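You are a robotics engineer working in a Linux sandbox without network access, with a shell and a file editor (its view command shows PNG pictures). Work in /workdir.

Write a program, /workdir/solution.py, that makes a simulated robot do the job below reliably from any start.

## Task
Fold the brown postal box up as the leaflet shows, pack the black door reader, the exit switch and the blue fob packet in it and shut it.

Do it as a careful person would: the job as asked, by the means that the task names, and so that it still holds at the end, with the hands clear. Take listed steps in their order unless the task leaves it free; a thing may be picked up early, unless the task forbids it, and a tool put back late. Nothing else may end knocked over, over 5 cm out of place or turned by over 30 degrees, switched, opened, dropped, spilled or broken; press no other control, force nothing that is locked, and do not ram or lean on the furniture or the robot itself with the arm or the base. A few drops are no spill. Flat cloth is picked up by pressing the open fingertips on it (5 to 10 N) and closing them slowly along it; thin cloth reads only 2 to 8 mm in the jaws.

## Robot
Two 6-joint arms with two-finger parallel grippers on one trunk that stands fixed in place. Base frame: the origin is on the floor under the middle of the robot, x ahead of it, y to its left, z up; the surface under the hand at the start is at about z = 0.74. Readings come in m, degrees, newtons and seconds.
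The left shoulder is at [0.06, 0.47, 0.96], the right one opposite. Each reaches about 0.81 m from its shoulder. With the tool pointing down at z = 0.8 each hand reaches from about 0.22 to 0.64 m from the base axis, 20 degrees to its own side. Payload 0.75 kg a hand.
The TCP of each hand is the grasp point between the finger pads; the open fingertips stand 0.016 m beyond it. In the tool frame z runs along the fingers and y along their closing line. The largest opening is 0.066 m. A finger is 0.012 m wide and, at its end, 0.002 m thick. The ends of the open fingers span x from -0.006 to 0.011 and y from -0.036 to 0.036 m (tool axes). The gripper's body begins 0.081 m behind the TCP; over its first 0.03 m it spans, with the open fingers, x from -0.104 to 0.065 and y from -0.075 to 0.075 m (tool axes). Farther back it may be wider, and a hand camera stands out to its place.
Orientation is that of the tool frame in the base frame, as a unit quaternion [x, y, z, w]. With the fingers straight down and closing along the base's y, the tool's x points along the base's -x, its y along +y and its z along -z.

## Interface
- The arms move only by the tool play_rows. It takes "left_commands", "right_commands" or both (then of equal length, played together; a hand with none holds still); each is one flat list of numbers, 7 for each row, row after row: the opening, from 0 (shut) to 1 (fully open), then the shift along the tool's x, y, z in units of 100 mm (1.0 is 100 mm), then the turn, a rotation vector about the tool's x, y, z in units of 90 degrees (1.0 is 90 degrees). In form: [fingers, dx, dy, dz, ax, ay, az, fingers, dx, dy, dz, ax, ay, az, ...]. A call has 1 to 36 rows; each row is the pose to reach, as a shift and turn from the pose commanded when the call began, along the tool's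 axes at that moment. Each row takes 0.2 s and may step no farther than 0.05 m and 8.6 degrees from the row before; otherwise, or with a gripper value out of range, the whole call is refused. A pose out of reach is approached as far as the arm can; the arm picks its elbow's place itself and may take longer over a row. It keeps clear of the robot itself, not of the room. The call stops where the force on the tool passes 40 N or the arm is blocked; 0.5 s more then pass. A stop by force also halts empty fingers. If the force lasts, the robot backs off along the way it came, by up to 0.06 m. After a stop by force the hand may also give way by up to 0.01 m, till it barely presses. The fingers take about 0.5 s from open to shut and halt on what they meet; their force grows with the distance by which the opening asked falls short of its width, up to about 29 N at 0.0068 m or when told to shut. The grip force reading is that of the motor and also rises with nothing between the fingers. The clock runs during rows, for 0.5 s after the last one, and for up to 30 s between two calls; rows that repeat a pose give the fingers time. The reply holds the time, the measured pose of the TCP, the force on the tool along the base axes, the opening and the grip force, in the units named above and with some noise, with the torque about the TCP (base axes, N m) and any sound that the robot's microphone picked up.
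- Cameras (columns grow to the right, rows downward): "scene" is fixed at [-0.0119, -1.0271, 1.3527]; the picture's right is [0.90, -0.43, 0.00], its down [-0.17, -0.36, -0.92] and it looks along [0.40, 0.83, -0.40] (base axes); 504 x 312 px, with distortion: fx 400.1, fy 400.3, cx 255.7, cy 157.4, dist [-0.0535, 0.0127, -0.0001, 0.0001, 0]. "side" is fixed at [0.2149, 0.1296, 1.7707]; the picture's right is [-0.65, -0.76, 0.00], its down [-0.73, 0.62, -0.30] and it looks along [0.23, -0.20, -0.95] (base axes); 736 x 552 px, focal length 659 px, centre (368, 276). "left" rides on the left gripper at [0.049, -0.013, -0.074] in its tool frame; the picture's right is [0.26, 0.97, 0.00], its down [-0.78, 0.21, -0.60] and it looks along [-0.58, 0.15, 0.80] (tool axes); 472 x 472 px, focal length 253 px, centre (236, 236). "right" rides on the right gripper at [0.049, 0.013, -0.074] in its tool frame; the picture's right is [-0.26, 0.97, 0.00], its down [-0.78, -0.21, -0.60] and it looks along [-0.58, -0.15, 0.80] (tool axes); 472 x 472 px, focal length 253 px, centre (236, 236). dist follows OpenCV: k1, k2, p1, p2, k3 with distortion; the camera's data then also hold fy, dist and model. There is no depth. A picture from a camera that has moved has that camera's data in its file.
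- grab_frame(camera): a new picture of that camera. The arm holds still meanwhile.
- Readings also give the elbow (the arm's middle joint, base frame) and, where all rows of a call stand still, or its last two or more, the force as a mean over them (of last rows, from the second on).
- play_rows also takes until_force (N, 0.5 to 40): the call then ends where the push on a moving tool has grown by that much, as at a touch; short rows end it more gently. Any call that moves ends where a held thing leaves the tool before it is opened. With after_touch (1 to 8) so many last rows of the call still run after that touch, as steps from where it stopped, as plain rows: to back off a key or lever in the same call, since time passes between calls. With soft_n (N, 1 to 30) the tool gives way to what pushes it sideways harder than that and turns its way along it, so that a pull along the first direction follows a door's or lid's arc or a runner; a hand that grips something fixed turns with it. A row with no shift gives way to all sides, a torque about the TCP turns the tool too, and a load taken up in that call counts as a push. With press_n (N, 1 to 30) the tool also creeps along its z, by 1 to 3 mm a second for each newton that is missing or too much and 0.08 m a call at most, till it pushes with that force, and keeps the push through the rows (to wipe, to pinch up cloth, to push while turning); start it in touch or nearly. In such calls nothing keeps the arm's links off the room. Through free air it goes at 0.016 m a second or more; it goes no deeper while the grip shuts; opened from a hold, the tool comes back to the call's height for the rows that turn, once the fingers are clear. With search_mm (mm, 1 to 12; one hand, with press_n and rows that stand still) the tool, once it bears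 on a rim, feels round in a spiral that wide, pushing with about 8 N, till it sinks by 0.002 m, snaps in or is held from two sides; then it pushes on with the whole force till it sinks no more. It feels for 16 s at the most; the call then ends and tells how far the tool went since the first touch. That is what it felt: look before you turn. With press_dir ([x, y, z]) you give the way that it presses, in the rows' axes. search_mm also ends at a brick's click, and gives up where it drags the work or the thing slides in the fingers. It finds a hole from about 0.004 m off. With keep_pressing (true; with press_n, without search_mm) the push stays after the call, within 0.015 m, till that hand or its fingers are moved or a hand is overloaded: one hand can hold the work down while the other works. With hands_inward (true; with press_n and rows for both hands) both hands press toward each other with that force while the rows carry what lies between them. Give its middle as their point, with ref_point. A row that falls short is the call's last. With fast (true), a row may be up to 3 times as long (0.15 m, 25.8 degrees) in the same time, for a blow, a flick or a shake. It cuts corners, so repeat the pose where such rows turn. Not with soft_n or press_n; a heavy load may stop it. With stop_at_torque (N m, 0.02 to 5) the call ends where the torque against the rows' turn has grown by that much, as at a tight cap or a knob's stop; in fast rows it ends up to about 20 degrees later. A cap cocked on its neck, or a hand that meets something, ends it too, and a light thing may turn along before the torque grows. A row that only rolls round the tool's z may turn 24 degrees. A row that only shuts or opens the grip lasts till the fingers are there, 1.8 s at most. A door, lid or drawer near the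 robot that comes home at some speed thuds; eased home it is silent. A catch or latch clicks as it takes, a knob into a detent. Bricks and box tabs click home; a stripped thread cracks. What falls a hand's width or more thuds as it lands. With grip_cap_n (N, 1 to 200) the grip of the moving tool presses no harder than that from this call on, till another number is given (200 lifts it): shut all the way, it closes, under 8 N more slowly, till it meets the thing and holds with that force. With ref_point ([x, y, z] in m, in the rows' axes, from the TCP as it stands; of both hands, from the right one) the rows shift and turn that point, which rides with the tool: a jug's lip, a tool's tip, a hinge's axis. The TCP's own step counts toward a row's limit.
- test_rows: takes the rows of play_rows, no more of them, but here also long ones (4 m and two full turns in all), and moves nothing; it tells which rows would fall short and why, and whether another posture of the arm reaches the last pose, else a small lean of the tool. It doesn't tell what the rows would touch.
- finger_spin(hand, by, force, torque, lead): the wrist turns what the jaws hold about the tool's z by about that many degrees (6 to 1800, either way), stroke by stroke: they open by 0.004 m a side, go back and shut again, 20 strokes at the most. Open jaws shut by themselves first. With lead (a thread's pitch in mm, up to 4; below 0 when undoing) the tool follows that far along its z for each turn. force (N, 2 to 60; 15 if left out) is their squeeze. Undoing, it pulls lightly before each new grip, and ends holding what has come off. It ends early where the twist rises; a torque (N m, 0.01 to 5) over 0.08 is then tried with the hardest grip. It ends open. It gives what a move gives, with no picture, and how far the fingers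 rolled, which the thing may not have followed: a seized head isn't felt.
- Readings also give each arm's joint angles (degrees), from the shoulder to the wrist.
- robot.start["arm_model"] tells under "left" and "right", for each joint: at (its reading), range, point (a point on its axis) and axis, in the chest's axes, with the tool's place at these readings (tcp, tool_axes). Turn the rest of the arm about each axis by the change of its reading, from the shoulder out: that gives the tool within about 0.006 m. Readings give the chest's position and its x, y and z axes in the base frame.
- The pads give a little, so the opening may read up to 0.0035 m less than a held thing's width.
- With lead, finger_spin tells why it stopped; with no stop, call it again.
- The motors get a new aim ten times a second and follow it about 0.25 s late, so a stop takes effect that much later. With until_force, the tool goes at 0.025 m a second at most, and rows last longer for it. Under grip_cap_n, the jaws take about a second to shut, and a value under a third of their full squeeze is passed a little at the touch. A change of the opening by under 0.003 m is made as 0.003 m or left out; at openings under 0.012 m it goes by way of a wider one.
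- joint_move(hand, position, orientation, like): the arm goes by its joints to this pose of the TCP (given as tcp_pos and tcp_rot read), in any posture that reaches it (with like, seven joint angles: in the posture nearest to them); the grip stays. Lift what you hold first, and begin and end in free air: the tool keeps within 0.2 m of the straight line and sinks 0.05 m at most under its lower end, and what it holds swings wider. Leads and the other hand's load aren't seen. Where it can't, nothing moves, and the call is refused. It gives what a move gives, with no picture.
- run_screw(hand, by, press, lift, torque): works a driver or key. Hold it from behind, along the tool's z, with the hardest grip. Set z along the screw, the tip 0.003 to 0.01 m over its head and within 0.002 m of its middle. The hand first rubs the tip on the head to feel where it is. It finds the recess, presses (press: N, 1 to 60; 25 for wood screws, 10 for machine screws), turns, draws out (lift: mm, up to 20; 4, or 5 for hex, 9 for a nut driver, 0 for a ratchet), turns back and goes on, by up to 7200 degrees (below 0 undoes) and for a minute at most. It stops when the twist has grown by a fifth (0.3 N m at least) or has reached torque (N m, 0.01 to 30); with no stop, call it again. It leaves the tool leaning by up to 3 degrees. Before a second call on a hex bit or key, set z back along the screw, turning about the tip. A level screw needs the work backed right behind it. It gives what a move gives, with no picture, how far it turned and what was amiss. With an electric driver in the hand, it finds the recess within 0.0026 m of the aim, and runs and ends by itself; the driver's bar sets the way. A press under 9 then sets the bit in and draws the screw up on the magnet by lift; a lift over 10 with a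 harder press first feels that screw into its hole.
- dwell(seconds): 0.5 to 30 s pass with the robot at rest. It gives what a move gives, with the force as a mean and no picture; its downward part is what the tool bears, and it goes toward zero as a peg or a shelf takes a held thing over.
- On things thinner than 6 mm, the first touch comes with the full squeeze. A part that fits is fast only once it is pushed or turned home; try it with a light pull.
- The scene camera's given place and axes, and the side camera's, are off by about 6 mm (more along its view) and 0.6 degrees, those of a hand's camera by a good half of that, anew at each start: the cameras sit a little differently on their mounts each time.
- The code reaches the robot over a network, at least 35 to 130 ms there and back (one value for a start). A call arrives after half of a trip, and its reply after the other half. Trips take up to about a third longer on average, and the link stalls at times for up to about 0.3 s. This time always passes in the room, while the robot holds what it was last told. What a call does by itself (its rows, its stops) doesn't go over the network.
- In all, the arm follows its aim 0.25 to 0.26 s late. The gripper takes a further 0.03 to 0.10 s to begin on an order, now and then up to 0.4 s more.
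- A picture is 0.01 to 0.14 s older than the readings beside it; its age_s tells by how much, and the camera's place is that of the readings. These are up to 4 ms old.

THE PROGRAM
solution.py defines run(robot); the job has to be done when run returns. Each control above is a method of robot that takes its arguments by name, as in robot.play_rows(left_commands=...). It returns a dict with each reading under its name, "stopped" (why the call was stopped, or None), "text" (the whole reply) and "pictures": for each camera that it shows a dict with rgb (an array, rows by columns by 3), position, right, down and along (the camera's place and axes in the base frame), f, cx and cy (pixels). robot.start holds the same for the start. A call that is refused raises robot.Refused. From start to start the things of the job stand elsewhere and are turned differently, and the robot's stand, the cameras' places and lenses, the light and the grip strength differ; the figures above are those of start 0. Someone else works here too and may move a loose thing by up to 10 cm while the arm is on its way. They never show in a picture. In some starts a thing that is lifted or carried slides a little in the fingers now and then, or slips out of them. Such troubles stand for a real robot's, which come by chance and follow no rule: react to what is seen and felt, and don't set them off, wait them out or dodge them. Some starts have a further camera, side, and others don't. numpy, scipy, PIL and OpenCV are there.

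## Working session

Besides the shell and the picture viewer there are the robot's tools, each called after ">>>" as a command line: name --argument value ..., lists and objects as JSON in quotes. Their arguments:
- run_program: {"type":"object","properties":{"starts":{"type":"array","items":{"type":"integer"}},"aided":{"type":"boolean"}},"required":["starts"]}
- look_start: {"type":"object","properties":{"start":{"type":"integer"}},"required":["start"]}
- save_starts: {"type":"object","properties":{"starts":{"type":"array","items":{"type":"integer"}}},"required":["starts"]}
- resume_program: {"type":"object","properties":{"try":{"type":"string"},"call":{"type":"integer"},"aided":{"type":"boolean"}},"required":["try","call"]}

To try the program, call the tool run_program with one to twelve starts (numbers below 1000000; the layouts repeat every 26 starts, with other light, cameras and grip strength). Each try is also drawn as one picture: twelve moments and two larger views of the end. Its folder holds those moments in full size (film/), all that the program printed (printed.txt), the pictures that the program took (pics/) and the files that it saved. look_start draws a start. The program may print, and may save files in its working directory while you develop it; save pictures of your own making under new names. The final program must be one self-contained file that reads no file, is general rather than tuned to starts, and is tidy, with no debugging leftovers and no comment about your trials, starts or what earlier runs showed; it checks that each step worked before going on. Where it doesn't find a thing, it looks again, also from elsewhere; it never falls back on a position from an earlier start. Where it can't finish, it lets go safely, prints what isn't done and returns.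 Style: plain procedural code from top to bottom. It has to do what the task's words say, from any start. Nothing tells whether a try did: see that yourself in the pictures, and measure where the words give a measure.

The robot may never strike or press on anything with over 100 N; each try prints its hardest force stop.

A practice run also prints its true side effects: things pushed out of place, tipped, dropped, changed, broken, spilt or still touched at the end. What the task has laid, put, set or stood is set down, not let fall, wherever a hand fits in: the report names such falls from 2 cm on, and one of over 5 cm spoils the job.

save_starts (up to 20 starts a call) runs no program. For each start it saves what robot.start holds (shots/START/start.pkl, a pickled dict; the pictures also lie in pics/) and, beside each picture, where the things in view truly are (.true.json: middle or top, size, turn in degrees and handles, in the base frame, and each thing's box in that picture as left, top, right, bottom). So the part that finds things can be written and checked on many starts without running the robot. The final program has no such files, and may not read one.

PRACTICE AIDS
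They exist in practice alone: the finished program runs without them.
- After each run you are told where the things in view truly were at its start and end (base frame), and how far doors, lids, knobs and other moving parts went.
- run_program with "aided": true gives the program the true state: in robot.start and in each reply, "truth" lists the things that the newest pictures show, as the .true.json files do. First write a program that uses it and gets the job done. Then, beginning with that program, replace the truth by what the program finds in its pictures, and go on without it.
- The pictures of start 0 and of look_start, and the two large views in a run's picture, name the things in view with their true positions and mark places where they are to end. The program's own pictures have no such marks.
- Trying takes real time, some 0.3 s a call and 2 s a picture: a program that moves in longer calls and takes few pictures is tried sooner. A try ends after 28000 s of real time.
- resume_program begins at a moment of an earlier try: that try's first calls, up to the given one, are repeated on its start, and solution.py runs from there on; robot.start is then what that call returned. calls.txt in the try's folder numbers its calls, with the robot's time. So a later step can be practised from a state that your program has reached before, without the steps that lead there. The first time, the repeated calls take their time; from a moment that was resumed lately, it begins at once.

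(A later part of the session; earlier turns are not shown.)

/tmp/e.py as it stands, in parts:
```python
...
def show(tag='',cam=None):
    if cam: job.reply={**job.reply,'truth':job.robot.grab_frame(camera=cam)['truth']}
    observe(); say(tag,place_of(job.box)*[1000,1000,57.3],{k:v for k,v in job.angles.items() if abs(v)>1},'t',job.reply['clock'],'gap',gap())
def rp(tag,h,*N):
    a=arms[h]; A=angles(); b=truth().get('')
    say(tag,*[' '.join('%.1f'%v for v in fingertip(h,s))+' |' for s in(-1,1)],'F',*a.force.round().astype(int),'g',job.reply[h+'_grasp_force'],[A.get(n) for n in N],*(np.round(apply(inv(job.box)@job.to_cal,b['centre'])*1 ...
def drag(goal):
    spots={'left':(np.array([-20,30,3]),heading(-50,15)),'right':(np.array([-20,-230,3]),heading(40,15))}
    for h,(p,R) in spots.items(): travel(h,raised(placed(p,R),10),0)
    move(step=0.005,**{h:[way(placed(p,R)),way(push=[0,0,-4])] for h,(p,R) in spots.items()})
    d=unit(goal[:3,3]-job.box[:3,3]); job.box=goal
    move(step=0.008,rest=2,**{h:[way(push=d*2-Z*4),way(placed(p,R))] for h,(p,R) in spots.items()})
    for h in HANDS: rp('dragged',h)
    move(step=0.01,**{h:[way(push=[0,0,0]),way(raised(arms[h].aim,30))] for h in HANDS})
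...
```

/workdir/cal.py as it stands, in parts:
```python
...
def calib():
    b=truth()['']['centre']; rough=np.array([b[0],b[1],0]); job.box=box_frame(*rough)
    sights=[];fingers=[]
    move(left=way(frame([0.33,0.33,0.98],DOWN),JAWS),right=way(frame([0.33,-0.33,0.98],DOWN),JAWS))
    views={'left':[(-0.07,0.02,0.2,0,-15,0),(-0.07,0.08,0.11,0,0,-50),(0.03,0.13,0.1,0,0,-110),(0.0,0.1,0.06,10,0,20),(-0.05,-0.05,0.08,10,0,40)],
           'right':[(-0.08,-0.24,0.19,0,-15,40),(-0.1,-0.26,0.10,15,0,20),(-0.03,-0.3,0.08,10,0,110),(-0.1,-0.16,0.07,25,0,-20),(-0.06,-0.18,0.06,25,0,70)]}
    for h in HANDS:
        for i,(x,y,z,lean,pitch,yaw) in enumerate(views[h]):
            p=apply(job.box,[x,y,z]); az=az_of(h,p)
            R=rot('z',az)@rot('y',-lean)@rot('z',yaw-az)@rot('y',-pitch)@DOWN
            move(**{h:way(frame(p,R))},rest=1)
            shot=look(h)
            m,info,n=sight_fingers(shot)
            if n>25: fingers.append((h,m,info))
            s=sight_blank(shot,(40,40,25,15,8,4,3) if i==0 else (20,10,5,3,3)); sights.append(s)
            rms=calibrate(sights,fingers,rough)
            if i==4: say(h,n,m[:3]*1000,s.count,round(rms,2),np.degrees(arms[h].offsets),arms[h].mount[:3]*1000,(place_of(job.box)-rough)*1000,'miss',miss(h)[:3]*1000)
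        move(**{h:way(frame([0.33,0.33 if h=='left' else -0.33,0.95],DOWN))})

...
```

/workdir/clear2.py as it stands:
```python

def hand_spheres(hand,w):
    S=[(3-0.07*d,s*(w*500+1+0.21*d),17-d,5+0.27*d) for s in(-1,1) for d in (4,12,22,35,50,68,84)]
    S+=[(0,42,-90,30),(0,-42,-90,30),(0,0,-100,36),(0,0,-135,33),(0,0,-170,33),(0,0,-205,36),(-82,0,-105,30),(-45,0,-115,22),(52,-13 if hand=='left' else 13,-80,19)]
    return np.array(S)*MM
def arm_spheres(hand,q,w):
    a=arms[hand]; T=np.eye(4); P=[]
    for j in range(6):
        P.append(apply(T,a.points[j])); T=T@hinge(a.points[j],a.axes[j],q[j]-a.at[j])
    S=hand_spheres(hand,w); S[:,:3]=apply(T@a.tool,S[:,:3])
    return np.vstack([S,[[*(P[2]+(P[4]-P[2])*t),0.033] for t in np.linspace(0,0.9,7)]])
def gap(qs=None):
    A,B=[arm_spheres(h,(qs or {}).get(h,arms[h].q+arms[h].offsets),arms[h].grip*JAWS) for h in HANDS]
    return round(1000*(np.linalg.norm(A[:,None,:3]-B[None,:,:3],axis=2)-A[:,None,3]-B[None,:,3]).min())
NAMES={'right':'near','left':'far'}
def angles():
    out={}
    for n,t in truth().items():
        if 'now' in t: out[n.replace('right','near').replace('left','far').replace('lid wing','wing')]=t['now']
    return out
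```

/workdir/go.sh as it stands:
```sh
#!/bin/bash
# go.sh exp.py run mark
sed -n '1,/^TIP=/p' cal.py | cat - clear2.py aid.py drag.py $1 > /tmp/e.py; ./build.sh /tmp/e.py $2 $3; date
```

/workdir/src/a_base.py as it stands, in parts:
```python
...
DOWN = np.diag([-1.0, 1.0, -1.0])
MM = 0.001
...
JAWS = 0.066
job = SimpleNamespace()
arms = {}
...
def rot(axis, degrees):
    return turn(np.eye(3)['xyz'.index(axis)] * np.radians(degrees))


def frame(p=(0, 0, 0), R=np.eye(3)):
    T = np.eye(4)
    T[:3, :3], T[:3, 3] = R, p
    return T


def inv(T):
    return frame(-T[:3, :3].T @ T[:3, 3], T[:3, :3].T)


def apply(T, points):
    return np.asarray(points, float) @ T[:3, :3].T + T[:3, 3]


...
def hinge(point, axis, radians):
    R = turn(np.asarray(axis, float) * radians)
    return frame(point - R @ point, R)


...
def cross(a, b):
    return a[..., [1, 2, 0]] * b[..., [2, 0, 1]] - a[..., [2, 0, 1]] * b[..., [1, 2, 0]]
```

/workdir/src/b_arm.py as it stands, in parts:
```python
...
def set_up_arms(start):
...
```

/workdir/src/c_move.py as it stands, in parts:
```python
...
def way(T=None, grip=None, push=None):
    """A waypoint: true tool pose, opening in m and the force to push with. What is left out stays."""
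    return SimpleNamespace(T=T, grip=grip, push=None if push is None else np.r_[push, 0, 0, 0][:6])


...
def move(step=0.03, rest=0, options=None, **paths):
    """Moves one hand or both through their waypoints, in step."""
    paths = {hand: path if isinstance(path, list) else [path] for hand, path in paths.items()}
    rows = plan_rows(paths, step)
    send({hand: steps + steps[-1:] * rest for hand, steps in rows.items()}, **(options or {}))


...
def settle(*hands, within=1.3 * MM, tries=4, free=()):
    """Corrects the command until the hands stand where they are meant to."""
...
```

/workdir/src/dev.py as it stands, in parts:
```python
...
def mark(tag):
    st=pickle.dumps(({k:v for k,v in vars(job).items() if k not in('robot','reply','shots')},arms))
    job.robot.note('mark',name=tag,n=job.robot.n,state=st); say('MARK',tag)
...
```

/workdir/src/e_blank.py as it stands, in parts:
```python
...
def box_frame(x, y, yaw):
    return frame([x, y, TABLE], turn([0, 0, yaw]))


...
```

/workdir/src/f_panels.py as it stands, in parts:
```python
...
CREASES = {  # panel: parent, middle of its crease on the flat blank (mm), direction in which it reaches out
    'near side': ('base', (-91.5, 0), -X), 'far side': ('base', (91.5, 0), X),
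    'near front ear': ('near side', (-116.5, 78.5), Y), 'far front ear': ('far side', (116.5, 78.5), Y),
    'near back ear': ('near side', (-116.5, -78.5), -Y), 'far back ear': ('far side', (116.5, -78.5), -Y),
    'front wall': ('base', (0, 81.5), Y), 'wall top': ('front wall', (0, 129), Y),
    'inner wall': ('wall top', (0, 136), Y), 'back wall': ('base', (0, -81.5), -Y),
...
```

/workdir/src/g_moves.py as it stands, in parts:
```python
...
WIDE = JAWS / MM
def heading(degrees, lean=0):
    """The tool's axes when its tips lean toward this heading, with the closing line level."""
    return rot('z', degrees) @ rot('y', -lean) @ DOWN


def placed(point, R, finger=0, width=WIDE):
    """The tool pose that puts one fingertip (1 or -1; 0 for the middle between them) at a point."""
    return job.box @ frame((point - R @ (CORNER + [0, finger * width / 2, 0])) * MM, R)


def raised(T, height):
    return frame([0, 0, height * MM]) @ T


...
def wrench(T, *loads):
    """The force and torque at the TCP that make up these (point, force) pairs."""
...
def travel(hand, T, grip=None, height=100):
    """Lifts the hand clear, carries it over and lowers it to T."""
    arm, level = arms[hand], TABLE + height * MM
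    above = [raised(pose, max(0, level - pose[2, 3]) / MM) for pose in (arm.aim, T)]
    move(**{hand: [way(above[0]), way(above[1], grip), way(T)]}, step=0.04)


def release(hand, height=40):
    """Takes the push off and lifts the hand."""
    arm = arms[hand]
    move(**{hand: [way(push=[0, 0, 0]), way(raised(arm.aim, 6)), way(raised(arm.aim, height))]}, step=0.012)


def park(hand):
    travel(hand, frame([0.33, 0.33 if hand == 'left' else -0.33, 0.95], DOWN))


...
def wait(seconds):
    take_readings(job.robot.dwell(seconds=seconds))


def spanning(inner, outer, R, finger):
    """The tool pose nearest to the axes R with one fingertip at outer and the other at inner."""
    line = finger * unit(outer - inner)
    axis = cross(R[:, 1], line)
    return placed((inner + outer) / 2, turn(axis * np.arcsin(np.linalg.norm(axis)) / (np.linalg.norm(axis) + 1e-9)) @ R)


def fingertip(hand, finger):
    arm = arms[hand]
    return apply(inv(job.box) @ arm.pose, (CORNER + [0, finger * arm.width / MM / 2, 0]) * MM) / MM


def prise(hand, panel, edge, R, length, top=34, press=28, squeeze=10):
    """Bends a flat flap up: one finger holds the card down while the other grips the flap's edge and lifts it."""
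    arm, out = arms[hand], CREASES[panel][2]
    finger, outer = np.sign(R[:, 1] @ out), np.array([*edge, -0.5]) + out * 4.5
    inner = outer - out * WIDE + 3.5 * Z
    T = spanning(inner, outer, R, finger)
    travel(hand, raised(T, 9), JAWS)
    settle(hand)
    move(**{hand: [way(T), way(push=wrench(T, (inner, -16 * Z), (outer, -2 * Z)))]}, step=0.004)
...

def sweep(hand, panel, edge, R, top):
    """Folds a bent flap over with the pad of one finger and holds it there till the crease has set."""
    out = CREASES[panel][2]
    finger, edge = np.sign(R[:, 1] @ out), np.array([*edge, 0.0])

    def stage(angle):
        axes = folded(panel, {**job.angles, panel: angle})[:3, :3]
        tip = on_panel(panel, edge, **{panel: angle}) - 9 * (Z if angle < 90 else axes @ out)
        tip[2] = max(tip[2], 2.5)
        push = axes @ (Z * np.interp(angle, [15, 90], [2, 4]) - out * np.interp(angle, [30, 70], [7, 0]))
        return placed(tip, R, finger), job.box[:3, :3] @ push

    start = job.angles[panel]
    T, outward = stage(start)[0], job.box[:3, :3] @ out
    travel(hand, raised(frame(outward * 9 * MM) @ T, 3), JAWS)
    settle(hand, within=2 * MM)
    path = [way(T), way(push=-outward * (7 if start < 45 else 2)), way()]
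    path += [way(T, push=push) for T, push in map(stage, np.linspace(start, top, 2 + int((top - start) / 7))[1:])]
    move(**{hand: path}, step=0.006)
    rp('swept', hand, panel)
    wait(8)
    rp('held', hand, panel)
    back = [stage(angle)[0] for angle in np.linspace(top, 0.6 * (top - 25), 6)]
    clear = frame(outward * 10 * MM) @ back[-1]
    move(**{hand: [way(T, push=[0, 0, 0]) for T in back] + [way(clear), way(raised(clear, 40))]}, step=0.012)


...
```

View /tmp/m.png

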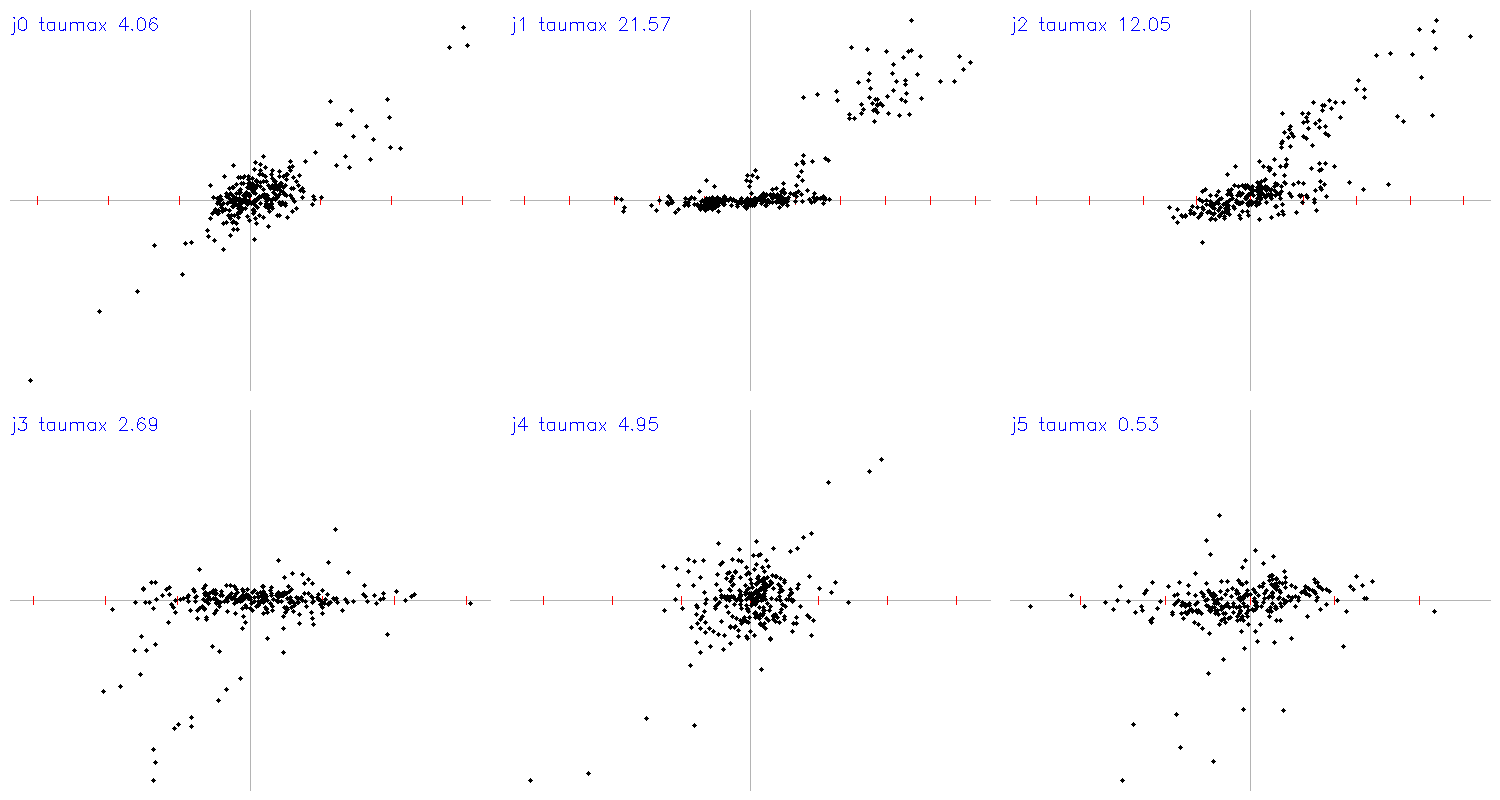

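```bash
cd /workdir
python3 - <<'E'
s=open('src/g_moves.py').read()
a=s.index("def prise("); b=s.index("def sweep(")
new='''def prise(hand, panel, edge, R, length, top=34, press=30, squeeze=10):
    """Bends a flat flap up: one finger holds the card down while the other grips the flap's edge and lifts it."""
    arm, out = arms[hand], CREASES[panel][2]
    finger, outer = np.sign(R[:, 1] @ out), np.array([*edge, -0.5]) + out * 4.5
    inner = outer - out * WIDE + 3.5 * Z
    T, load = spanning(inner, outer, R, finger), 14
    travel(hand, raised(T, 9), JAWS)
    settle(hand)
    move(**{hand: [way(T), way(push=wrench(T, (inner, -load * Z), (outer, -2 * Z)))]}, step=0.004)
    rp('press', hand, panel)
    move(**{hand: way(grip=0)}, rest=5, options=dict(grip_cap_n=squeeze))
    rp('squeeze', hand, panel)
    first, inner, span = arm.pose, fingertip(hand, -finger), arm.width / MM
    arm.aim, arm.aim_q, arm.turned_at = first, arm.q.copy(), arm.q.copy()

    def stage(degrees):
        angle = np.radians(degrees)
        run, rise = span - length * (1 - np.cos(angle)), length * np.sin(angle) - 3
        tilt, width = np.arctan2(rise, run) + 3 / span, np.hypot(run, rise)
        swing = hinge(inner * MM, cross(out, Z), tilt)
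        T = job.box @ swing @ frame(out * (width - span) / 2 * MM) @ inv(job.box) @ first
        lift = min(2.5, 12 * angle) * Z - (2 + 14 * tilt) * out
        return way(T, push=wrench(T, (inner, -load * Z), (inner + out * run + Z * rise, lift)))

    for angles in ([0], [3, 6], [9, 12, 15], np.arange(18, top + 1, 3)):
        load = np.clip(load + 0.6 * (press - arm.force[2]), 8, 32)
        move(**{hand: [stage(angle) for angle in angles]}, step=0.006)
        rp('lifted %.0f' % load, hand, panel)
        if job.reply['stopped'] or arm.width < 0.04:
            break
    else:
        wait(3)
    move(**{hand: way(grip=JAWS)}, rest=2, options=dict(grip_cap_n=200))
    release(hand)


'''
s=s[:a]+new+s[b:]
s=s.replace('''def raised(T, height):''','''def reaches(hand, T):
    arm = arms[hand]
    return np.linalg.norm(apply(T, [0, 0, -0.2]) - arm.points[1]) < 0.592


def least_lean(hand, pose_for, start=0):
    """The smallest lean from start on at which the hand reaches the pose that pose_for gives for it."""
    return next((lean for lean in range(start, 56, 2) if reaches(hand, pose_for(lean))), 56)


def raised(T, height):''')
open('src/g_moves.py','w').write(s)
s=open('cal.py').read()
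s=s.replace("""            R=rot('z',az)@rot('y',-lean)@rot('z',yaw-az)@rot('y',-pitch)@DOWN
            move(**{h:way(frame(p,R))},rest=1)""","""            pose=lambda lean: frame(p,rot('z',az)@rot('y',-lean)@rot('z',yaw-az)@rot('y',-pitch)@DOWN)
            move(**{h:way(pose(least_lean(h,pose,lean)))},rest=1)""")
open('cal.py','w').write(s)
E
cat > e18.py <<'E'
def bend(h,panel,edge,az,lean,length,**k):
    for i in range(3):
        prise(h,panel,edge,heading(az,lean),length,**k); show(panel,h)
        if job.angles[panel]>9: return True
def main(robot):
    set_up_arms(robot.start); job.shots=[]; calib(); show('cal','left')
    drag(box_frame(max(0.42,job.box[0,3]-0.07),max(0.16,job.box[1,3]+0.02),0)); show('moved'); mark('moved')
    travel('right',placed(np.array([0,-280,100]),heading(30,10)))
    if not bend('left','far side',(139.5,0),-90,15,48): return
    if not bend('left','near side',(-139.5,0),-90,5,48): return
    mark('bent')
    bend('left','inner wall',(0,183),0,0,50,top=45); park('left')
    bend('right','far wing',(127.5,-220),90,least_lean('right',lambda l: placed(np.array([100,-220,0]),heading(90,l)),5),40.5)
    bend('right','near wing',(-127.5,-220),90,5,40.5)
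    bend('right','lid flap',(0,-322),0,5,39); mark('all')
E
./go.sh e18.py
```

```text
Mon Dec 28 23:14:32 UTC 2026
```

>>> run_program --starts '[22,0,4]' --aided true

```text
start 22: the program ran to its end; ended at 295 s after 148 calls; force stops 0; side effects: none; picture: runs/031_start22/film.png
truly, at the start (base frame, m): brown postal box middle [0.45, 0.15, 0.741], turned -180.0 degrees; black door reader middle [0.512, -0.274, 0.757], turned -86.0 degrees; brown postal box inside top [0.45, 0.148, 0.743], turned -180.0 degrees; exit switch middle [0.427, -0.279, 0.757], turned -86.0 degrees; blue fob packet middle [0.344, -0.284, 0.756], turned -86.0 degrees; brown postal box lid flap middle [0.45, -0.153, 0.741], turned to 0.0 degrees (shut 90.0, open 0.0); order board middle [0.422, -0.279, 0.744], turned -86.0 degrees; brown postal box right back ear middle [0.335, 0.044, 0.741], turned to 0.0 degrees (shut 90.0, open 0.0); brown postal box right side middle [0.334, 0.15, 0.741], turned to 0.0 degrees (shut 90.0, open 0.0); brown postal box back wall middle [0.45, 0.044, 0.741], turned to -0.0 degrees (shut 90.0, open 0.0); brown postal box lid middle [0.45, -0.057, 0.741], turned to 0.0 degrees (shut 90.0, open 0.0); brown postal box right lid wing middle [0.345, -0.06, 0.741], turned to 0.0 degrees (shut 90.0, open 0.0); brown postal box right front ear middle [0.334, 0.257, 0.741], turned to -0.0 degrees (shut 90.0, open 0.0); brown postal box left lid wing middle [0.555, -0.06, 0.741], turned to 0.0 degrees (shut 90.0, open 0.0); brown postal box front wall middle [0.45, 0.255, 0.741], turned to -0.0 degrees (shut 90.0, open 0.0); brown postal box left back ear middle [0.565, 0.044, 0.741], turned to 0.0 degrees (shut 90.0, open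 0.0)
truly, at the end (base frame, m): brown postal box middle [0.422, 0.176, 0.742], turned 177.0 degrees; black door reader middle [0.512, -0.274, 0.757], turned -86.0 degrees; brown postal box inside top [0.422, 0.174, 0.743], turned 177.0 degrees; exit switch middle [0.427, -0.279, 0.757], turned -86.0 degrees; blue fob packet middle [0.344, -0.284, 0.756], turned -86.0 degrees; brown postal box lid flap middle [0.406, -0.126, 0.746], turned to 14.2 degrees (shut 90.0, open 0.0); brown postal box lid middle [0.411, -0.03, 0.741], turned to 0.0 degrees (shut 90.0, open 0.0); brown postal box left lid wing middle [0.516, -0.039, 0.742], turned to 0.2 degrees (shut 90.0, open 0.0); brown postal box right lid wing middle [0.306, -0.028, 0.746], turned to 15.7 degrees (shut 90.0, open 0.0); order board middle [0.422, -0.279, 0.744], turned -86.0 degrees; brown postal box back wall middle [0.417, 0.07, 0.742], turned to -0.0 degrees (shut 90.0, open 0.0); brown postal box right front ear middle [0.314, 0.289, 0.747], turned to 0.0 degrees (shut 90.0, open 0.0); brown postal box left back ear middle [0.531, 0.064, 0.747], turned to 0.0 degrees (shut 90.0, open 0.0); brown postal box right back ear middle [0.302, 0.077, 0.747], turned to -0.0 degrees (shut 90.0, open 0.0); brown postal box inner wall middle [0.431, 0.334, 0.749], turned to 18.9 degrees (shut 90.0, open 0.0); brown postal box wall top middle [0.43, 0.308, 0.742], turned to 0.5 degrees (shut 90.0, open 0.0)
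truly, parts that move: brown postal box lid flap turns from 90 (shut) to 0 (open) degrees: 0 at the start, 0 to 33.9 on the way, 14.2 at the end; brown postal box right back ear turns from 90 (shut) to 0 (open) degrees: 0 at the start, 0 to 0 on the way, -0 at the end; brown postal box right side turns from 90 (shut) to 0 (open) degrees: 0 at the start, 0 to 34.1 on the way, 14.2 at the end; brown postal box back wall turns from 90 (shut) to 0 (open) degrees: -0 at the start, -0.1 to 0.1 on the way, -0 at the end; brown postal box lid turns from 90 (shut) to 0 (open) degrees: 0 at the start, -0.1 to 0.1 on the way, 0 at the end; brown postal box right lid wing turns from 90 (shut) to 0 (open) degrees: 0 at the start, 0 to 36.3 on the way, 15.7 at the end; brown postal box right front ear turns from 90 (shut) to 0 (open) degrees: -0 at the start, -0 to -0 on the way, 0 at the end; brown postal box left lid wing turns from 90 (shut) to 0 (open) degrees: 0 at the start, 0 to 7 on the way, 0.2 at the end

start 0: the program ran to its end; ended at 290 s after 140 calls; force stops 1, the hardest at 47 N; side effects: none; picture: runs/031_start0/film.png
truly, at the start (base frame, m): brown postal box middle [0.5, 0.2, 0.741], turned -180.0 degrees; black door reader middle [0.563, -0.262, 0.757], turned -89.0 degrees; brown postal box inside top [0.5, 0.198, 0.743], turned -180.0 degrees; exit switch middle [0.478, -0.264, 0.757], turned -89.0 degrees; blue fob packet middle [0.395, -0.266, 0.756], turned -89.0 degrees; brown postal box right back ear middle [0.385, 0.094, 0.741], turned to 0.0 degrees (shut 90.0, open 0.0); brown postal box right side middle [0.384, 0.2, 0.741], turned to 0.0 degrees (shut 90.0, open 0.0); brown postal box right lid wing middle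 [0.395, -0.01, 0.741], turned to 0.0 degrees (shut 90.0, open 0.0); brown postal box right front ear middle [0.384, 0.307, 0.741], turned to -0.0 degrees (shut 90.0, open 0.0); brown postal box back wall middle [0.5, 0.094, 0.741], turned to -0.0 degrees (shut 90.0, open 0.0); order board middle [0.473, -0.264, 0.744], turned -89.0 degrees; brown postal box lid middle [0.5, -0.007, 0.741], turned to 0.0 degrees (shut 90.0, open 0.0); brown postal box front wall middle [0.5, 0.305, 0.741], turned to -0.0 degrees (shut 90.0, open 0.0); brown postal box lid flap middle [0.5, -0.103, 0.741], turned to 0.0 degrees (shut 90.0, open 0.0); brown postal box wall top middle [0.5, 0.333, 0.741], turned to -0.0 degrees (shut 90.0, open 0.0); brown postal box inner wall middle [0.5, 0.36, 0.741], turned to 0.0 degrees (shut 90.0, open 0.0)
truly, at the end (base frame, m): brown postal box middle [0.432, 0.214, 0.742], turned 172.0 degrees; black door reader middle [0.563, -0.262, 0.757], turned -89.0 degrees; brown postal box inside top [0.432, 0.213, 0.743], turned 172.0 degrees; exit switch middle [0.478, -0.264, 0.757], turned -89.0 degrees; blue fob packet middle [0.395, -0.266, 0.756], turned -89.0 degrees; brown postal box lid flap middle [0.39, -0.085, 0.746], turned to 13.6 degrees (shut 90.0, open 0.0); brown postal box lid middle [0.403, 0.01, 0.741], turned to 0.0 degrees (shut 90.0, open 0.0); brown postal box left lid wing middle [0.507, -0.008, 0.742], turned to 0.2 degrees (shut 90.0, open 0.0); brown postal box right lid wing middle [0.299, 0.021, 0.746], turned to 15.4 degrees (shut 90.0, open 0.0); brown postal box back wall middle [0.417, 0.109, 0.742], turned to -0.0 degrees (shut 90.0, open 0.0); brown postal box right front ear middle [0.333, 0.337, 0.747], turned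 to 0.0 degrees (shut 90.0, open 0.0); order board middle [0.473, -0.264, 0.744], turned -89.0 degrees; brown postal box left back ear middle [0.531, 0.094, 0.747], turned to 0.0 degrees (shut 90.0, open 0.0); brown postal box right back ear middle [0.304, 0.126, 0.747], turned to 0.0 degrees (shut 90.0, open 0.0); brown postal box right side middle [0.318, 0.23, 0.747], turned to 12.4 degrees (shut 90.0, open 0.0); brown postal box inner wall middle [0.454, 0.371, 0.749], turned to 19.1 degrees (shut 90.0, open 0.0)
truly, parts that move: brown postal box right back ear turns from 90 (shut) to 0 (open) degrees: 0 at the start, 0 to 0 on the way, 0 at the end; brown postal box right side turns from 90 (shut) to 0 (open) degrees: 0 at the start, 0 to 30.9 on the way, 12.4 at the end; brown postal box right lid wing turns from 90 (shut) to 0 (open) degrees: 0 at the start, 0 to 35.6 on the way, 15.4 at the end; brown postal box right front ear turns from 90 (shut) to 0 (open) degrees: -0 at the start, -0 to -0 on the way, 0 at the end; brown postal box back wall turns from 90 (shut) to 0 (open) degrees: -0 at the start, -0.1 to 0.1 on the way, -0 at the end; brown postal box lid turns from 90 (shut) to 0 (open) degrees: 0 at the start, -0.1 to 0.1 on the way, 0 at the end; brown postal box front wall turns from 90 (shut) to 0 (open) degrees: -0 at the start, -0.1 to 0.1 on the way, -0 at the end; brown postal box lid flap turns from 90 (shut) to 0 (open) degrees: 0 at the start, 0 to 32.7 on the way, 13.6 at the end

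start 4: the program ran to its end; ended at 236 s after 115 calls; force stops 1, the hardest at 46 N; side effects: none; picture: runs/031_start4/film.png
truly, at the start (base frame, m): brown postal box middle [0.35, 0.1, 0.741], turned -180.0 degrees; black door reader middle [0.435, -0.419, 0.757], turned -109.0 degrees; brown postal box inside top [0.35, 0.098, 0.743], turned -180.0 degrees; exit switch middle [0.355, -0.392, 0.757], turned -109.0 degrees; blue fob packet middle [0.276, -0.365, 0.756], turned -109.0 degrees; brown postal box back wall middle [0.35, -0.006, 0.741], turned to -0.0 degrees (shut 90.0, open 0.0); brown postal box left back ear middle [0.465, -0.006, 0.741], turned to 0.0 degrees (shut 90.0, open 0.0); brown postal box right back ear middle [0.235, -0.006, 0.741], turned to 0.0 degrees (shut 90.0, open 0.0); brown postal box left side middle [0.466, 0.1, 0.741], turned to 0.0 degrees (shut 90.0, open 0.0); brown postal box right side middle [0.234, 0.1, 0.741], turned to 0.0 degrees (shut 90.0, open 0.0); brown postal box lid middle [0.35, -0.107, 0.741], turned to 0.0 degrees (shut 90.0, open 0.0); order board middle [0.35, -0.39, 0.744], turned -109.0 degrees; brown postal box front wall middle [0.35, 0.205, 0.741], turned to -0.0 degrees (shut 90.0, open 0.0); brown postal box left lid wing middle [0.455, -0.11, 0.741], turned to 0.0 degrees (shut 90.0, open 0.0); brown postal box right lid wing middle [0.245, -0.11, 0.741], turned to 0.0 degrees (shut 90.0, open 0.0); brown postal box wall top middle [0.35, 0.233, 0.741], turned to -0.0 degrees (shut 90.0, open 0.0)
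truly, at the end (base frame, m): brown postal box middle [0.413, 0.156, 0.742], turned 180.0 degrees; black door reader middle [0.435, -0.419, 0.757], turned -109.0 degrees; brown postal box inside top [0.413, 0.155, 0.743], turned 180.0 degrees; exit switch middle [0.355, -0.392, 0.757], turned -109.0 degrees; blue fob packet middle [0.276, -0.365, 0.756], turned -109.0 degrees; brown postal box lid flap middle [0.413, -0.145, 0.746], turned to 14.3 degrees (shut 90.0, open 0.0); brown postal box lid middle [0.413, -0.05, 0.741], turned to 0.0 degrees (shut 90.0, open 0.0); brown postal box left lid wing middle [0.518, -0.053, 0.746], turned to 15.1 degrees (shut 90.0, open 0.0); brown postal box right lid wing middle [0.308, -0.053, 0.746], turned to 15.1 degrees (shut 90.0, open 0.0); brown postal box back wall middle [0.413, 0.051, 0.742], turned to -0.0 degrees (shut 90.0, open 0.0); brown postal box inner wall middle [0.413, 0.315, 0.75], turned to 18.9 degrees (shut 90.0, open 0.0); brown postal box right front ear middle [0.298, 0.264, 0.748], turned to 0.0 degrees (shut 90.0, open 0.0); brown postal box left back ear middle [0.528, 0.051, 0.747], turned to 0.0 degrees (shut 90.0, open 0.0); brown postal box wall top middle [0.413, 0.29, 0.742], turned to 1.4 degrees (shut 90.0, open 0.0); brown postal box right back ear middle [0.298, 0.051, 0.748], turned to 0.0 degrees (shut 90.0, open 0.0); brown postal box front wall middle [0.413, 0.262, 0.742], turned to -0.0 degrees (shut 90.0, open 0.0)
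truly, parts that move: brown postal box back wall turns from 90 (shut) to 0 (open) degrees: -0 at the start, -0.1 to 0.1 on the way, -0 at the end; brown postal box left back ear turns from 90 (shut) to 0 (open) degrees: 0 at the start, 0 to 0 on the way, 0 at the end; brown postal box right back ear turns from 90 (shut) to 0 (open) degrees: 0 at the start, 0 to 0 on the way, 0 at the end; brown postal box left side turns from 90 (shut) to 0 (open) degrees: 0 at the start, 0 to 33.7 on the way, 14.3 at the end; brown postal box right side turns from 90 (shut) to 0 (open) degrees: 0 at the start, 0 to 34.5 on the way, 14.6 at the end; brown postal box lid turns from 90 (shut) to 0 (open) degrees: 0 at the start, -0.1 to 0.1 on the way, 0 at the end; brown postal box front wall turns from 90 (shut) to 0 (open) degrees: -0 at the start, -0.1 to 0.1 on the way, -0 at the end; brown postal box left lid wing turns from 90 (shut) to 0 (open) degrees: 0 at the start, 0 to 35.1 on the way, 15.1 at the end
```

```bash
cd /workdir; for d in $(ls -d runs/* | tail -3); do echo $d; cat $d/out.txt | grep -v "press \|MARK" | cut -c1-170; done
```

```text
runs/031_start0
[12] left 52 [-1.9 -1.5 -0.1] 123 0.54 [ 0.  -0.2  0.2 -0.2 -0.3 -1.7] [-1.7 -1.9 -0.5] [ 0.3  0.2 -1.5] miss [2.7 3.  3.4]
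[24] right 50 [ 2.5 -0.   6.9] 122 0.55 [ 0.  -0.2 -0.2  1.2 -0.4  1.4] [2.  0.3 7.4] [1.  1.4 0.6] miss [-1.3  2.2  3.6]
[26] cal [501.  201.4   0. ] {} t 44.2 gap 505
[30] dragged -19.6 27.7 3.3 | -19.6 27.7 3.3 | F 4 -1 3 g 22.6 [] 17 -5 1  
[30] dragged -12.1 -233.9 1.8 | -12.1 -233.9 1.8 | F 5 1 6 g 22.7 [] 17 -5 1  
[31] moved [447.6 217.1  -0.3] {} t 56.9 gap 119
[39] squeeze 85.3 -1.3 3.3 | 141.5 -2.0 0.8 | F 4 0 19 g 8.5 [0.0] 1 -1 1  
[40] lifted 21 85.4 -1.2 3.2 | 141.6 -1.9 0.7 | F 2 1 25 g 8.5 [0.0] 1 -1 1  
[41] lifted 24 85.2 -1.0 3.2 | 141.3 -1.6 5.4 | F 7 -1 21 g 8.2 [5.8] 1 -1 1  
[42] lifted 29 85.4 -0.9 3.2 | 139.9 -1.6 12.9 | F 10 -1 28 g 8.2 [15.2] 1 -1 1  
[43] lifted 30 85.0 -0.6 3.7 | 133.7 -1.3 26.9 | F 11 3 32 g 8.0 [33.5] 1 -1 1  
[47] far side [443.  216.4  -0.7] {'far side': 14.0} t 93.4 gap 138
[53] squeeze -141.0 -0.3 -0.7 | -78.4 -0.4 3.1 | F -1 3 25 g 8.3 [0.0] 0 0 1  
[54] lifted 17 -141.0 -0.3 -0.8 | -78.4 -0.6 3.0 | F -4 4 29 g 8.4 [0.0] 0 0 1  
[55] lifted 18 -138.3 -0.3 4.1 | -78.5 -0.6 2.7 | F -6 1 23 g 8.3 [4.7] 0 0 1  
[56] lifted 22 -137.4 -0.7 11.5 | -78.6 -1.0 3.1 | F -6 1 24 g 8.5 [13.3] 0 0 1  
[57] lifted 25 -131.9 -0.9 25.1 | -78.5 -1.0 3.6 | F -10 1 31 g 9.4 [30.7] 0 0 1  
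[61] near side [444.1 216.2  -0.6] {'near side': 12.4, 'far side': 14.0} t 120.5 gap 120
[66] squeeze 2.0 130.9 2.7 | 1.6 187.1 -0.1 | F -6 2 30 g 8.5 [-0.0] 1 4 2  
[67] lifted 14 1.9 130.8 2.8 | 1.5 187.0 -0.0 | F -8 2 25 g 8.1 [-0.0] 1 4 2  
[68] lifted 17 2.1 130.9 3.0 | 1.9 186.7 5.7 | F -7 6 32 g 9.0 [3.2] 1 4 2  
[69] lifted 17 2.1 131.1 3.1 | 1.8 185.5 13.7 | F -6 7 23 g 8.2 [7.9] 1 4 2  
[70] lifted 21 4.0 126.4 4.3 | 3.7 167.0 37.0 | F -3 13 27 g 8.0 [39.0] 3 -1 1  
[74] inner wall [447.2 211.4  -0.6] {'near side': 12.4, 'far side': 14.0, 'inner wall': 19.1} t 155.4 gap 198
[82] squeeze 111.5 -228.8 3.0 | 93.9 -228.4 3.6 | F 2 0 5 g 3.7 [-0.0] -5 1 2  
[83] lifted 29 108.9 -231.4 2.8 | 95.9 -230.8 3.2 | F 11 7 19 g 8.3 [-0.0] -6 1 2  
[86] far wing [434.2 213.3  -7.2] {'near side': 12.4, 'far side': 14.0, 'inner wall': 19.1} t 180.1 gap 322
[93] squeeze 128.5 -219.8 1.0 | 72.3 -220.5 3.1 | F 1 -1 14 g 8.2 [0.0] 1 0 2  
[94] lifted 23 128.8 -219.6 0.9 | 72.5 -220.6 2.8 | F 2 -3 26 g 8.0 [0.3] 1 0 2  
[95] lifted 26 128.4 -219.7 5.0 | 72.4 -220.8 2.6 | F 8 2 19 g 8.7 [6.5] 1 0 2  
[96] lifted 32 103.4 -218.0 6.8 | 73.2 -220.1 2.2 | F -2 -10 34 g 0.1 [0.2] 2 0 2  
[99] far wing [432.3 214.4  -7.8] {'near side': 12.4, 'far side': 14.0, 'inner wall': 19.1} t 205.0 gap 280
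[106] squeeze 130.5 -220.8 0.6 | 74.8 -220.9 2.8 | F 4 2 14 g 7.9 [0.2] 3 -1 2  
[107] lifted 24 130.6 -220.9 0.5 | 75.3 -221.2 2.7 | F 2 -1 25 g 8.7 [0.2] 3 -1 2  
[108] lifted 27 130.4 -221.1 4.7 | 75.2 -221.4 2.6 | F 9 4 20 g 8.3 [6.4] 3 -1 2  
[109] lifted 32 105.6 -218.9 6.9 | 76.3 -220.5 2.5 | F -2 -10 35 g 0.0 [0.2] 2 0 2  
[112] far wing [431.  215.6  -8.3] {'near side': 12.4, 'far side': 14.0, 'inner wall': 19.1} t 229.9 gap 280
[117] squeeze -66.1 -220.9 1.0 | -125.8 -221.0 -2.4 | F 1 1 24 g 8.8 [0.2] 0 0 2  
[118] lifted 18 -66.0 -220.8 1.1 | -125.7 -220.9 -2.3 | F -1 1 25 g 8.0 [0.2] 0 0 2  
[119] lifted 21 -65.6 -220.5 1.1 | -125.0 -220.5 2.4 | F -6 -2 23 g 8.7 [7.0] 0 0 2  
[120] lifted 25 -65.8 -220.4 1.6 | -124.1 -220.4 8.9 | F -5 0 26 g 8.0 [16.1] 0 0 2  
[121] lifted 27 -65.9 -220.2 2.0 | -119.1 -220.1 21.2 | F -10 -1 30 g 8.7 [35.3] 0 0 2  
[125] near wing [432.7 216.7  -7.8] {'near side': 12.4, 'far side': 14.0, 'inner wall': 19.1, 'near wing': 15.4} t 257.7 gap 173
[132] squeeze -2.0 -326.1 -0.4 | -2.2 -267.2 2.0 | F 0 -3 23 g 7.9 [0.1] 1 -3 2  
[133] lifted 18 -1.9 -326.1 -0.4 | -2.1 -267.4 2.0 | F 2 -3 24 g 8.3 [0.2] 1 -3 2  
[134] lifted 22 -1.9 -326.2 3.6 | -2.1 -267.7 1.9 | F -1 -5 23 g 8.3 [6.1] 1 -3 2  
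[135] lifted 26 -1.8 -325.2 9.7 | -1.9 -267.6 2.1 | F -1 -8 28 g 7.9 [14.7] 1 -3 2  
[136] lifted 28 -1.6 -320.3 20.6 | -1.7 -267.4 2.0 | F -1 -9 29 g 8.7 [32.6] 1 -3 2  
[140] lid flap [432.8 215.7  -7.9] {'near side': 12.4, 'far side': 14.0, 'inner wall': 19.1, 'lid flap': 13.6, 'near wing': 15.4} t 289.9 gap 221
runs/031_start22
[12] left 52 [-0.1 -0.9  0.5] 123 0.5 [ 0.3 -0.2  0.2 -0.3 -2.   1.7] [-0.6 -0.9  0.5] [ 5.7 -0.6 -3.2] miss [3.7 0.  1.9]
[24] right 49 [ 0.9 -0.3  2.1] 128 0.57 [ 0.5  0.1  0.1 -1.4 -2.7 -1. ] [ 1.3 -0.1  2.3] [7.2 0.1 3.2] miss [-1.1  1.5  2.1]
[26] cal [457.2 150.1   0.2] {} t 43.6 gap 504
[30] dragged -19.9 28.0 3.2 | -19.9 28.0 3.2 | F 3 -1 4 g 24.1 [] 10 -4 2  
[30] dragged -16.0 -233.0 2.8 | -16.0 -233.0 2.8 | F 4 1 5 g 25.8 [] 10 -4 2  
[31] moved [429.9 166.2   0.2] {} t 54.8 gap 121
[37] squeeze 83.9 0.5 2.9 | 142.2 0.4 0.3 | F -1 1 22 g 9.1 [-0.0] 3 0 1  
[38] lifted 19 84.3 0.6 2.9 | 142.3 0.5 0.2 | F 1 3 28 g 7.7 [-0.0] 3 0 1  
[39] lifted 20 84.1 0.8 3.2 | 141.9 0.7 5.8 | F 6 -1 18 g 9.1 [6.4] 3 0 1  
[40] lifted 26 84.3 0.9 3.4 | 140.6 0.8 13.4 | F 8 0 26 g 7.3 [15.6] 3 0 1  
[41] lifted 29 84.3 1.6 3.7 | 134.5 1.6 27.1 | F 10 1 31 g 9.1 [34.0] 3 0 1  
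[45] far side [427.9 165.7   0.1] {'far side': 14.4} t 84.3 gap 143
[49] squeeze -140.9 -0.6 0.0 | -81.8 -0.2 2.8 | F -5 3 28 g 9.8 [0.0] -2 -1 1  
[50] lifted 15 -140.9 -0.7 0.0 | -81.8 -0.3 2.8 | F -6 4 25 g 10.0 [0.0] -2 -1 1  
[51] lifted 18 -140.8 -0.7 4.7 | -81.8 -0.3 2.6 | F -7 3 26 g 9.1 [5.9] -2 -1 1  
[52] lifted 20 -139.1 -0.9 12.9 | -81.7 -0.5 2.8 | F -10 3 26 g 9.2 [15.8] -2 -1 1  
[53] lifted 23 -133.0 -1.4 26.8 | -81.6 -1.0 3.5 | F -13 3 30 g 8.8 [33.8] -2 -1 1  
[57] near side [434.4 164.8  -0.1] {'near side': 14.3, 'far side': 14.4} t 110.1 gap 118
[62] squeeze 1.5 129.2 2.9 | 0.9 187.1 0.2 | F -8 4 30 g 9.8 [0.0] 2 4 2  
[63] lifted 14 1.4 129.3 2.9 | 0.8 186.9 0.2 | F -7 4 25 g 9.0 [0.0] 2 4 2  
[64] lifted 17 1.7 129.5 2.9 | 1.1 186.9 5.4 | F -6 7 26 g 8.2 [3.1] 2 4 2  
[65] lifted 20 1.6 129.6 3.0 | 0.9 185.6 13.8 | F -6 9 26 g 9.0 [8.1] 2 4 2  
[66] lifted 22 3.6 123.3 3.9 | 3.0 165.7 36.6 | F -2 13 26 g 9.0 [39.0] 3 -2 2  
[70] inner wall [437.9 158.9   0.1] {'near side': 14.3, 'far side': 14.4, 'inner wall': 18.9} t 143.6 gap 199
[78] squeeze 119.8 -223.1 0.8 | 85.3 -223.1 2.0 | F 1 0 8 g 7.8 [1.8] -4 -1 2  
[79] lifted 27 119.0 -223.7 1.3 | 85.3 -223.6 2.0 | F 3 -1 21 g 9.7 [1.8] -4 -1 2  
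[82] far wing [427.5 158.7  -2.7] {'near side': 14.3, 'far side': 14.4, 'inner wall': 18.9} t 167.2 gap 315
[89] squeeze 131.7 -218.5 -0.5 | 73.8 -218.7 1.8 | F 0 -2 22 g 8.5 [0.0] 4 0 2  
[90] lifted 19 131.8 -218.5 -0.5 | 74.2 -218.8 1.9 | F -4 -8 31 g 9.8 [0.0] 4 0 2  
[91] lifted 18 131.4 -218.3 3.6 | 74.0 -219.0 1.9 | F 2 -2 21 g 8.8 [5.7] 4 0 2  
[92] lifted 23 117.9 -216.7 8.1 | 75.2 -217.8 2.2 | F -4 -8 28 g 0.1 [0.4] 4 1 2  
[93] lifted 25 92.9 -212.3 8.0 | 79.1 -213.0 2.9 | F -4 -8 33 g 0.0 [0.4] 6 5 2  
[96] far wing [429.1 164.4  -2.9] {'near side': 14.3, 'far side': 14.4, 'inner wall': 18.9} t 192.2 gap 279
[102] squeeze 131.0 -220.4 -0.6 | 74.7 -220.7 1.8 | F 1 -1 22 g 9.3 [0.5] 3 0 2  
[103] lifted 19 131.1 -220.4 -0.6 | 74.8 -220.7 1.7 | F 0 -2 30 g 9.4 [0.4] 3 0 2  
[104] lifted 19 130.8 -220.5 4.0 | 74.7 -220.8 2.0 | F 6 2 17 g 7.7 [7.0] 3 0 2  
[105] lifted 27 116.8 -219.7 8.2 | 75.4 -220.9 2.2 | F -1 -7 34 g 0.0 [0.2] 3 0 2  
[106] lifted 24 79.8 -215.2 2.9 | 79.8 -215.2 2.9 | F -1 -8 25 g 0.0 [0.2] 6 4 2  
[109] far wing [426.7 169.   -3.6] {'near side': 14.3, 'far side': 14.4, 'inner wall': 18.9} t 216.9 gap 275
[115] squeeze -67.1 -219.2 3.2 | -128.7 -218.8 0.3 | F -4 -5 27 g 8.7 [0.0] -3 0 2  
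[116] lifted 16 -67.2 -219.2 3.0 | -128.7 -218.7 0.3 | F -7 -7 26 g 8.7 [0.1] -3 0 2  
[117] lifted 19 -67.2 -219.3 2.9 | -128.5 -218.9 4.7 | F -8 -5 27 g 9.4 [6.8] -3 0 2  
[118] lifted 21 -67.7 -219.8 2.8 | -105.2 -218.9 7.7 | F -2 2 21 g 0.0 [0.2] -3 0 2  
[121] near wing [426.6 170.7  -3.1] {'near side': 14.2, 'far side': 14.4, 'inner wall': 18.9} t 239.0 gap 213
[128] squeeze -66.9 -219.7 3.2 | -128.6 -219.5 0.5 | F -5 -6 25 g 8.0 [0.2] -2 0 2  
[129] lifted 17 -66.8 -219.6 3.2 | -128.6 -219.3 0.5 | F -9 -7 26 g 8.1 [0.2] -2 0 2  
[130] lifted 19 -66.6 -219.8 2.9 | -128.2 -219.4 5.0 | F -7 -6 26 g 9.0 [7.0] -2 0 2  
[131] lifted 22 -66.9 -219.6 2.9 | -127.2 -219.3 11.2 | F -8 -6 26 g 8.8 [16.4] -2 0 2  
[132] lifted 24 -67.2 -219.6 3.0 | -122.0 -219.4 23.1 | F -11 -5 27 g 8.9 [35.9] -2 0 2  
[136] near wing [428.  172.9  -3. ] {'near side': 14.2, 'far side': 14.4, 'inner wall': 18.9, 'near wing': 15.7} t 266.8 gap 215
[140] squeeze 0.6 -325.6 -0.5 | 0.5 -264.8 2.3 | F -6 -6 33 g 7.8 [0.1] 0 -3 2  
[141] lifted 12 0.5 -325.1 -0.3 | 0.5 -265.4 2.3 | F -6 -9 23 g 9.3 [0.2] 0 -4 2  
[142] lifted 16 0.5 -325.0 3.7 | 0.4 -265.4 2.3 | F -5 -9 25 g 9.1 [6.0] 0 -3 2  
[143] lifted 19 0.8 -323.8 10.4 | 0.7 -265.3 2.7 | F -6 -11 28 g 8.8 [15.6] 0 -3 2  
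[144] lifted 21 1.1 -319.0 21.8 | 1.0 -265.2 3.1 | F -4 -12 29 g 9.5 [33.4] 0 -3 2  
[148] lid flap [429.5 175.9  -3. ] {'near side': 14.2, 'far side': 14.4, 'inner wall': 18.9, 'lid flap': 14.2, 'near wing': 15.7} t 294.6 gap 274
runs/031_start4
[12] left 52 [-0.   2.2  3.5] 130 0.53 [-0.6 -0.5  0.5  2.2  0.2  2.5] [0.2 2.1 3.2] [-3.6 -2.9 -2.7] miss [3.8 0.1 1.7]
[24] right 52 [-0.6 -4.7  1.4] 130 0.51 [ 0.2 -0.2  0.4 -0.4 -0.3 -1.9] [-1.  -4.4  1.5] [-1.2 -1.4  4. ] miss [-3.6  3.6  3.5]
[26] cal [348.8  98.6   0.2] {} t 45.6 gap 508
[30] dragged -22.0 28.8 2.7 | -22.0 28.8 2.7 | F -4 0 5 g 25.6 [] -7 -8 1  
[30] dragged -16.1 -232.9 2.6 | -16.1 -232.9 2.6 | F -6 -6 13 g 25.7 [] -7 -8 1  
[31] moved [412.9 152.5   0.4] {} t 58.2 gap 123
[39] squeeze 88.4 -0.4 2.9 | 143.6 -0.6 0.5 | F 0 0 18 g 8.6 [0.0] 4 0 1  
[40] lifted 21 88.5 -0.4 2.7 | 143.7 -0.7 0.3 | F -5 4 27 g 8.1 [-0.0] 4 0 1  
[41] lifted 23 88.4 -0.4 3.0 | 143.1 -0.7 5.5 | F 7 -2 21 g 8.2 [6.1] 4 0 1  
[42] lifted 29 88.8 -0.7 3.1 | 142.3 -1.0 12.9 | F 8 0 29 g 8.6 [15.1] 4 0 1  
[43] lifted 29 88.8 -0.6 3.3 | 136.2 -0.9 26.7 | F 10 2 30 g 8.1 [33.6] 4 0 1  
[47] far side [411.3 151.7  -0.2] {'far side': 14.3} t 89.3 gap 139
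[53] squeeze -139.6 -1.6 -0.6 | -79.3 -1.4 2.4 | F -1 1 25 g 8.1 [-0.0] -2 0 1  
[54] lifted 17 -139.6 -1.7 -0.3 | -79.2 -1.4 2.4 | F -6 3 25 g 8.2 [0.3] -2 0 1  
[55] lifted 20 -139.2 -1.7 4.7 | -79.2 -1.4 2.4 | F -6 3 26 g 9.2 [6.3] -2 0 1  
[56] lifted 23 -137.9 -1.8 12.4 | -79.1 -1.5 2.7 | F -8 3 28 g 7.6 [15.5] -2 0 1  
[57] lifted 24 -131.7 -1.5 26.7 | -79.2 -1.2 3.0 | F -11 3 30 g 8.3 [34.4] -2 0 1  
[61] near side [411.2 151.    0.1] {'near side': 14.6, 'far side': 14.3} t 114.7 gap 119
[67] squeeze -0.9 123.5 2.6 | -0.1 185.1 -0.2 | F 0 2 24 g 8.8 [-0.1] 0 2 2  
[68] lifted 17 -0.9 123.6 2.5 | -0.0 185.1 -0.3 | F 0 3 27 g 8.7 [-0.1] 0 2 2  
[69] lifted 19 -0.9 123.6 2.7 | -0.0 185.2 5.6 | F -4 6 24 g 7.8 [3.2] 0 2 2  
[70] lifted 23 -0.7 123.7 2.8 | 0.1 183.5 13.4 | F -3 8 26 g 8.8 [7.9] 0 2 2  
[71] lifted 25 -0.8 122.8 3.7 | -0.1 168.4 36.9 | F -4 12 28 g 9.1 [39.9] 0 1 2  
[75] inner wall [413.  148.9   0.1] {'near side': 14.6, 'far side': 14.3, 'wall top': 1.4, 'inner wall': 18.9} t 150.0 gap 207
[82] squeeze 129.8 -220.5 -0.2 | 70.7 -220.5 2.2 | F 5 1 21 g 9.2 [0.1] 2 -1 2  
[83] lifted 19 129.8 -220.5 -0.0 | 70.6 -220.6 2.2 | F 0 -2 24 g 8.6 [0.3] 2 -1 2  
[84] lifted 23 129.6 -220.4 4.4 | 70.5 -220.6 2.3 | F 7 3 22 g 8.0 [6.6] 2 -1 2  
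[85] lifted 28 128.2 -220.7 10.7 | 70.3 -220.8 2.6 | F 10 5 26 g 8.3 [15.8] 2 -1 2  
[86] lifted 30 122.2 -220.6 22.8 | 69.9 -220.8 3.0 | F 15 5 30 g 8.0 [35.0] 2 -1 2  
[90] far wing [409.9 147.7  -0. ] {'near side': 14.6, 'far side': 14.3, 'wall top': 1.4, 'inner wall': 18.9, 'far wing': 15.1} t 180.8 gap 272
[95] squeeze -69.2 -219.1 2.6 | -129.9 -218.7 -0.2 | F -3 -5 28 g 9.2 [0.0] -2 0 2  
[96] lifted 15 -69.1 -219.2 2.6 | -129.8 -218.8 -0.1 | F -6 -7 25 g 8.8 [0.2] -2 0 2  
[97] lifted 18 -69.2 -219.0 2.5 | -129.6 -218.6 4.0 | F -8 -3 25 g 8.1 [6.3] -2 0 2  
[98] lifted 21 -69.2 -219.2 2.8 | -128.3 -218.8 10.5 | F -9 -3 26 g 8.5 [15.6] -2 0 2  
[99] lifted 23 -68.8 -219.5 2.6 | -123.0 -219.0 22.2 | F -12 -4 30 g 8.4 [34.8] -2 0 2  
[103] near wing [410.1 148.8   0.1] {'near side': 14.6, 'far side': 14.3, 'wall top': 1.4, 'inner wall': 18.9, 'near wing': 15.1, 'far wing': 15.1} t 207.3 gap 240
[107] squeeze 0.9 -325.7 -0.3 | 1.0 -267.3 2.2 | F -2 -2 29 g 7.7 [0.1] 0 -4 2  
[108] lifted 15 0.8 -325.6 -0.1 | 0.9 -267.2 2.2 | F -4 -4 24 g 9.5 [0.2] 0 -4 2  
[109] lifted 18 0.9 -325.6 4.1 | 1.1 -267.6 2.5 | F -5 -9 27 g 8.9 [6.2] 0 -4 2  
[110] lifted 20 1.4 -324.6 10.5 | 1.6 -267.5 2.7 | F -4 -9 26 g 9.0 [15.3] 0 -4 2  
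[111] lifted 22 1.1 -319.2 22.1 | 1.3 -267.3 3.1 | F -4 -13 31 g 9.3 [33.8] 0 -4 2  
[115] lid flap [411.5 155.6   0.2] {'near side': 14.6, 'far side': 14.3, 'wall top': 1.4, 'inner wall': 18.9, 'lid flap': 14.3, 'near wing': 15.1, 'far wing': 15.1} t 236
```

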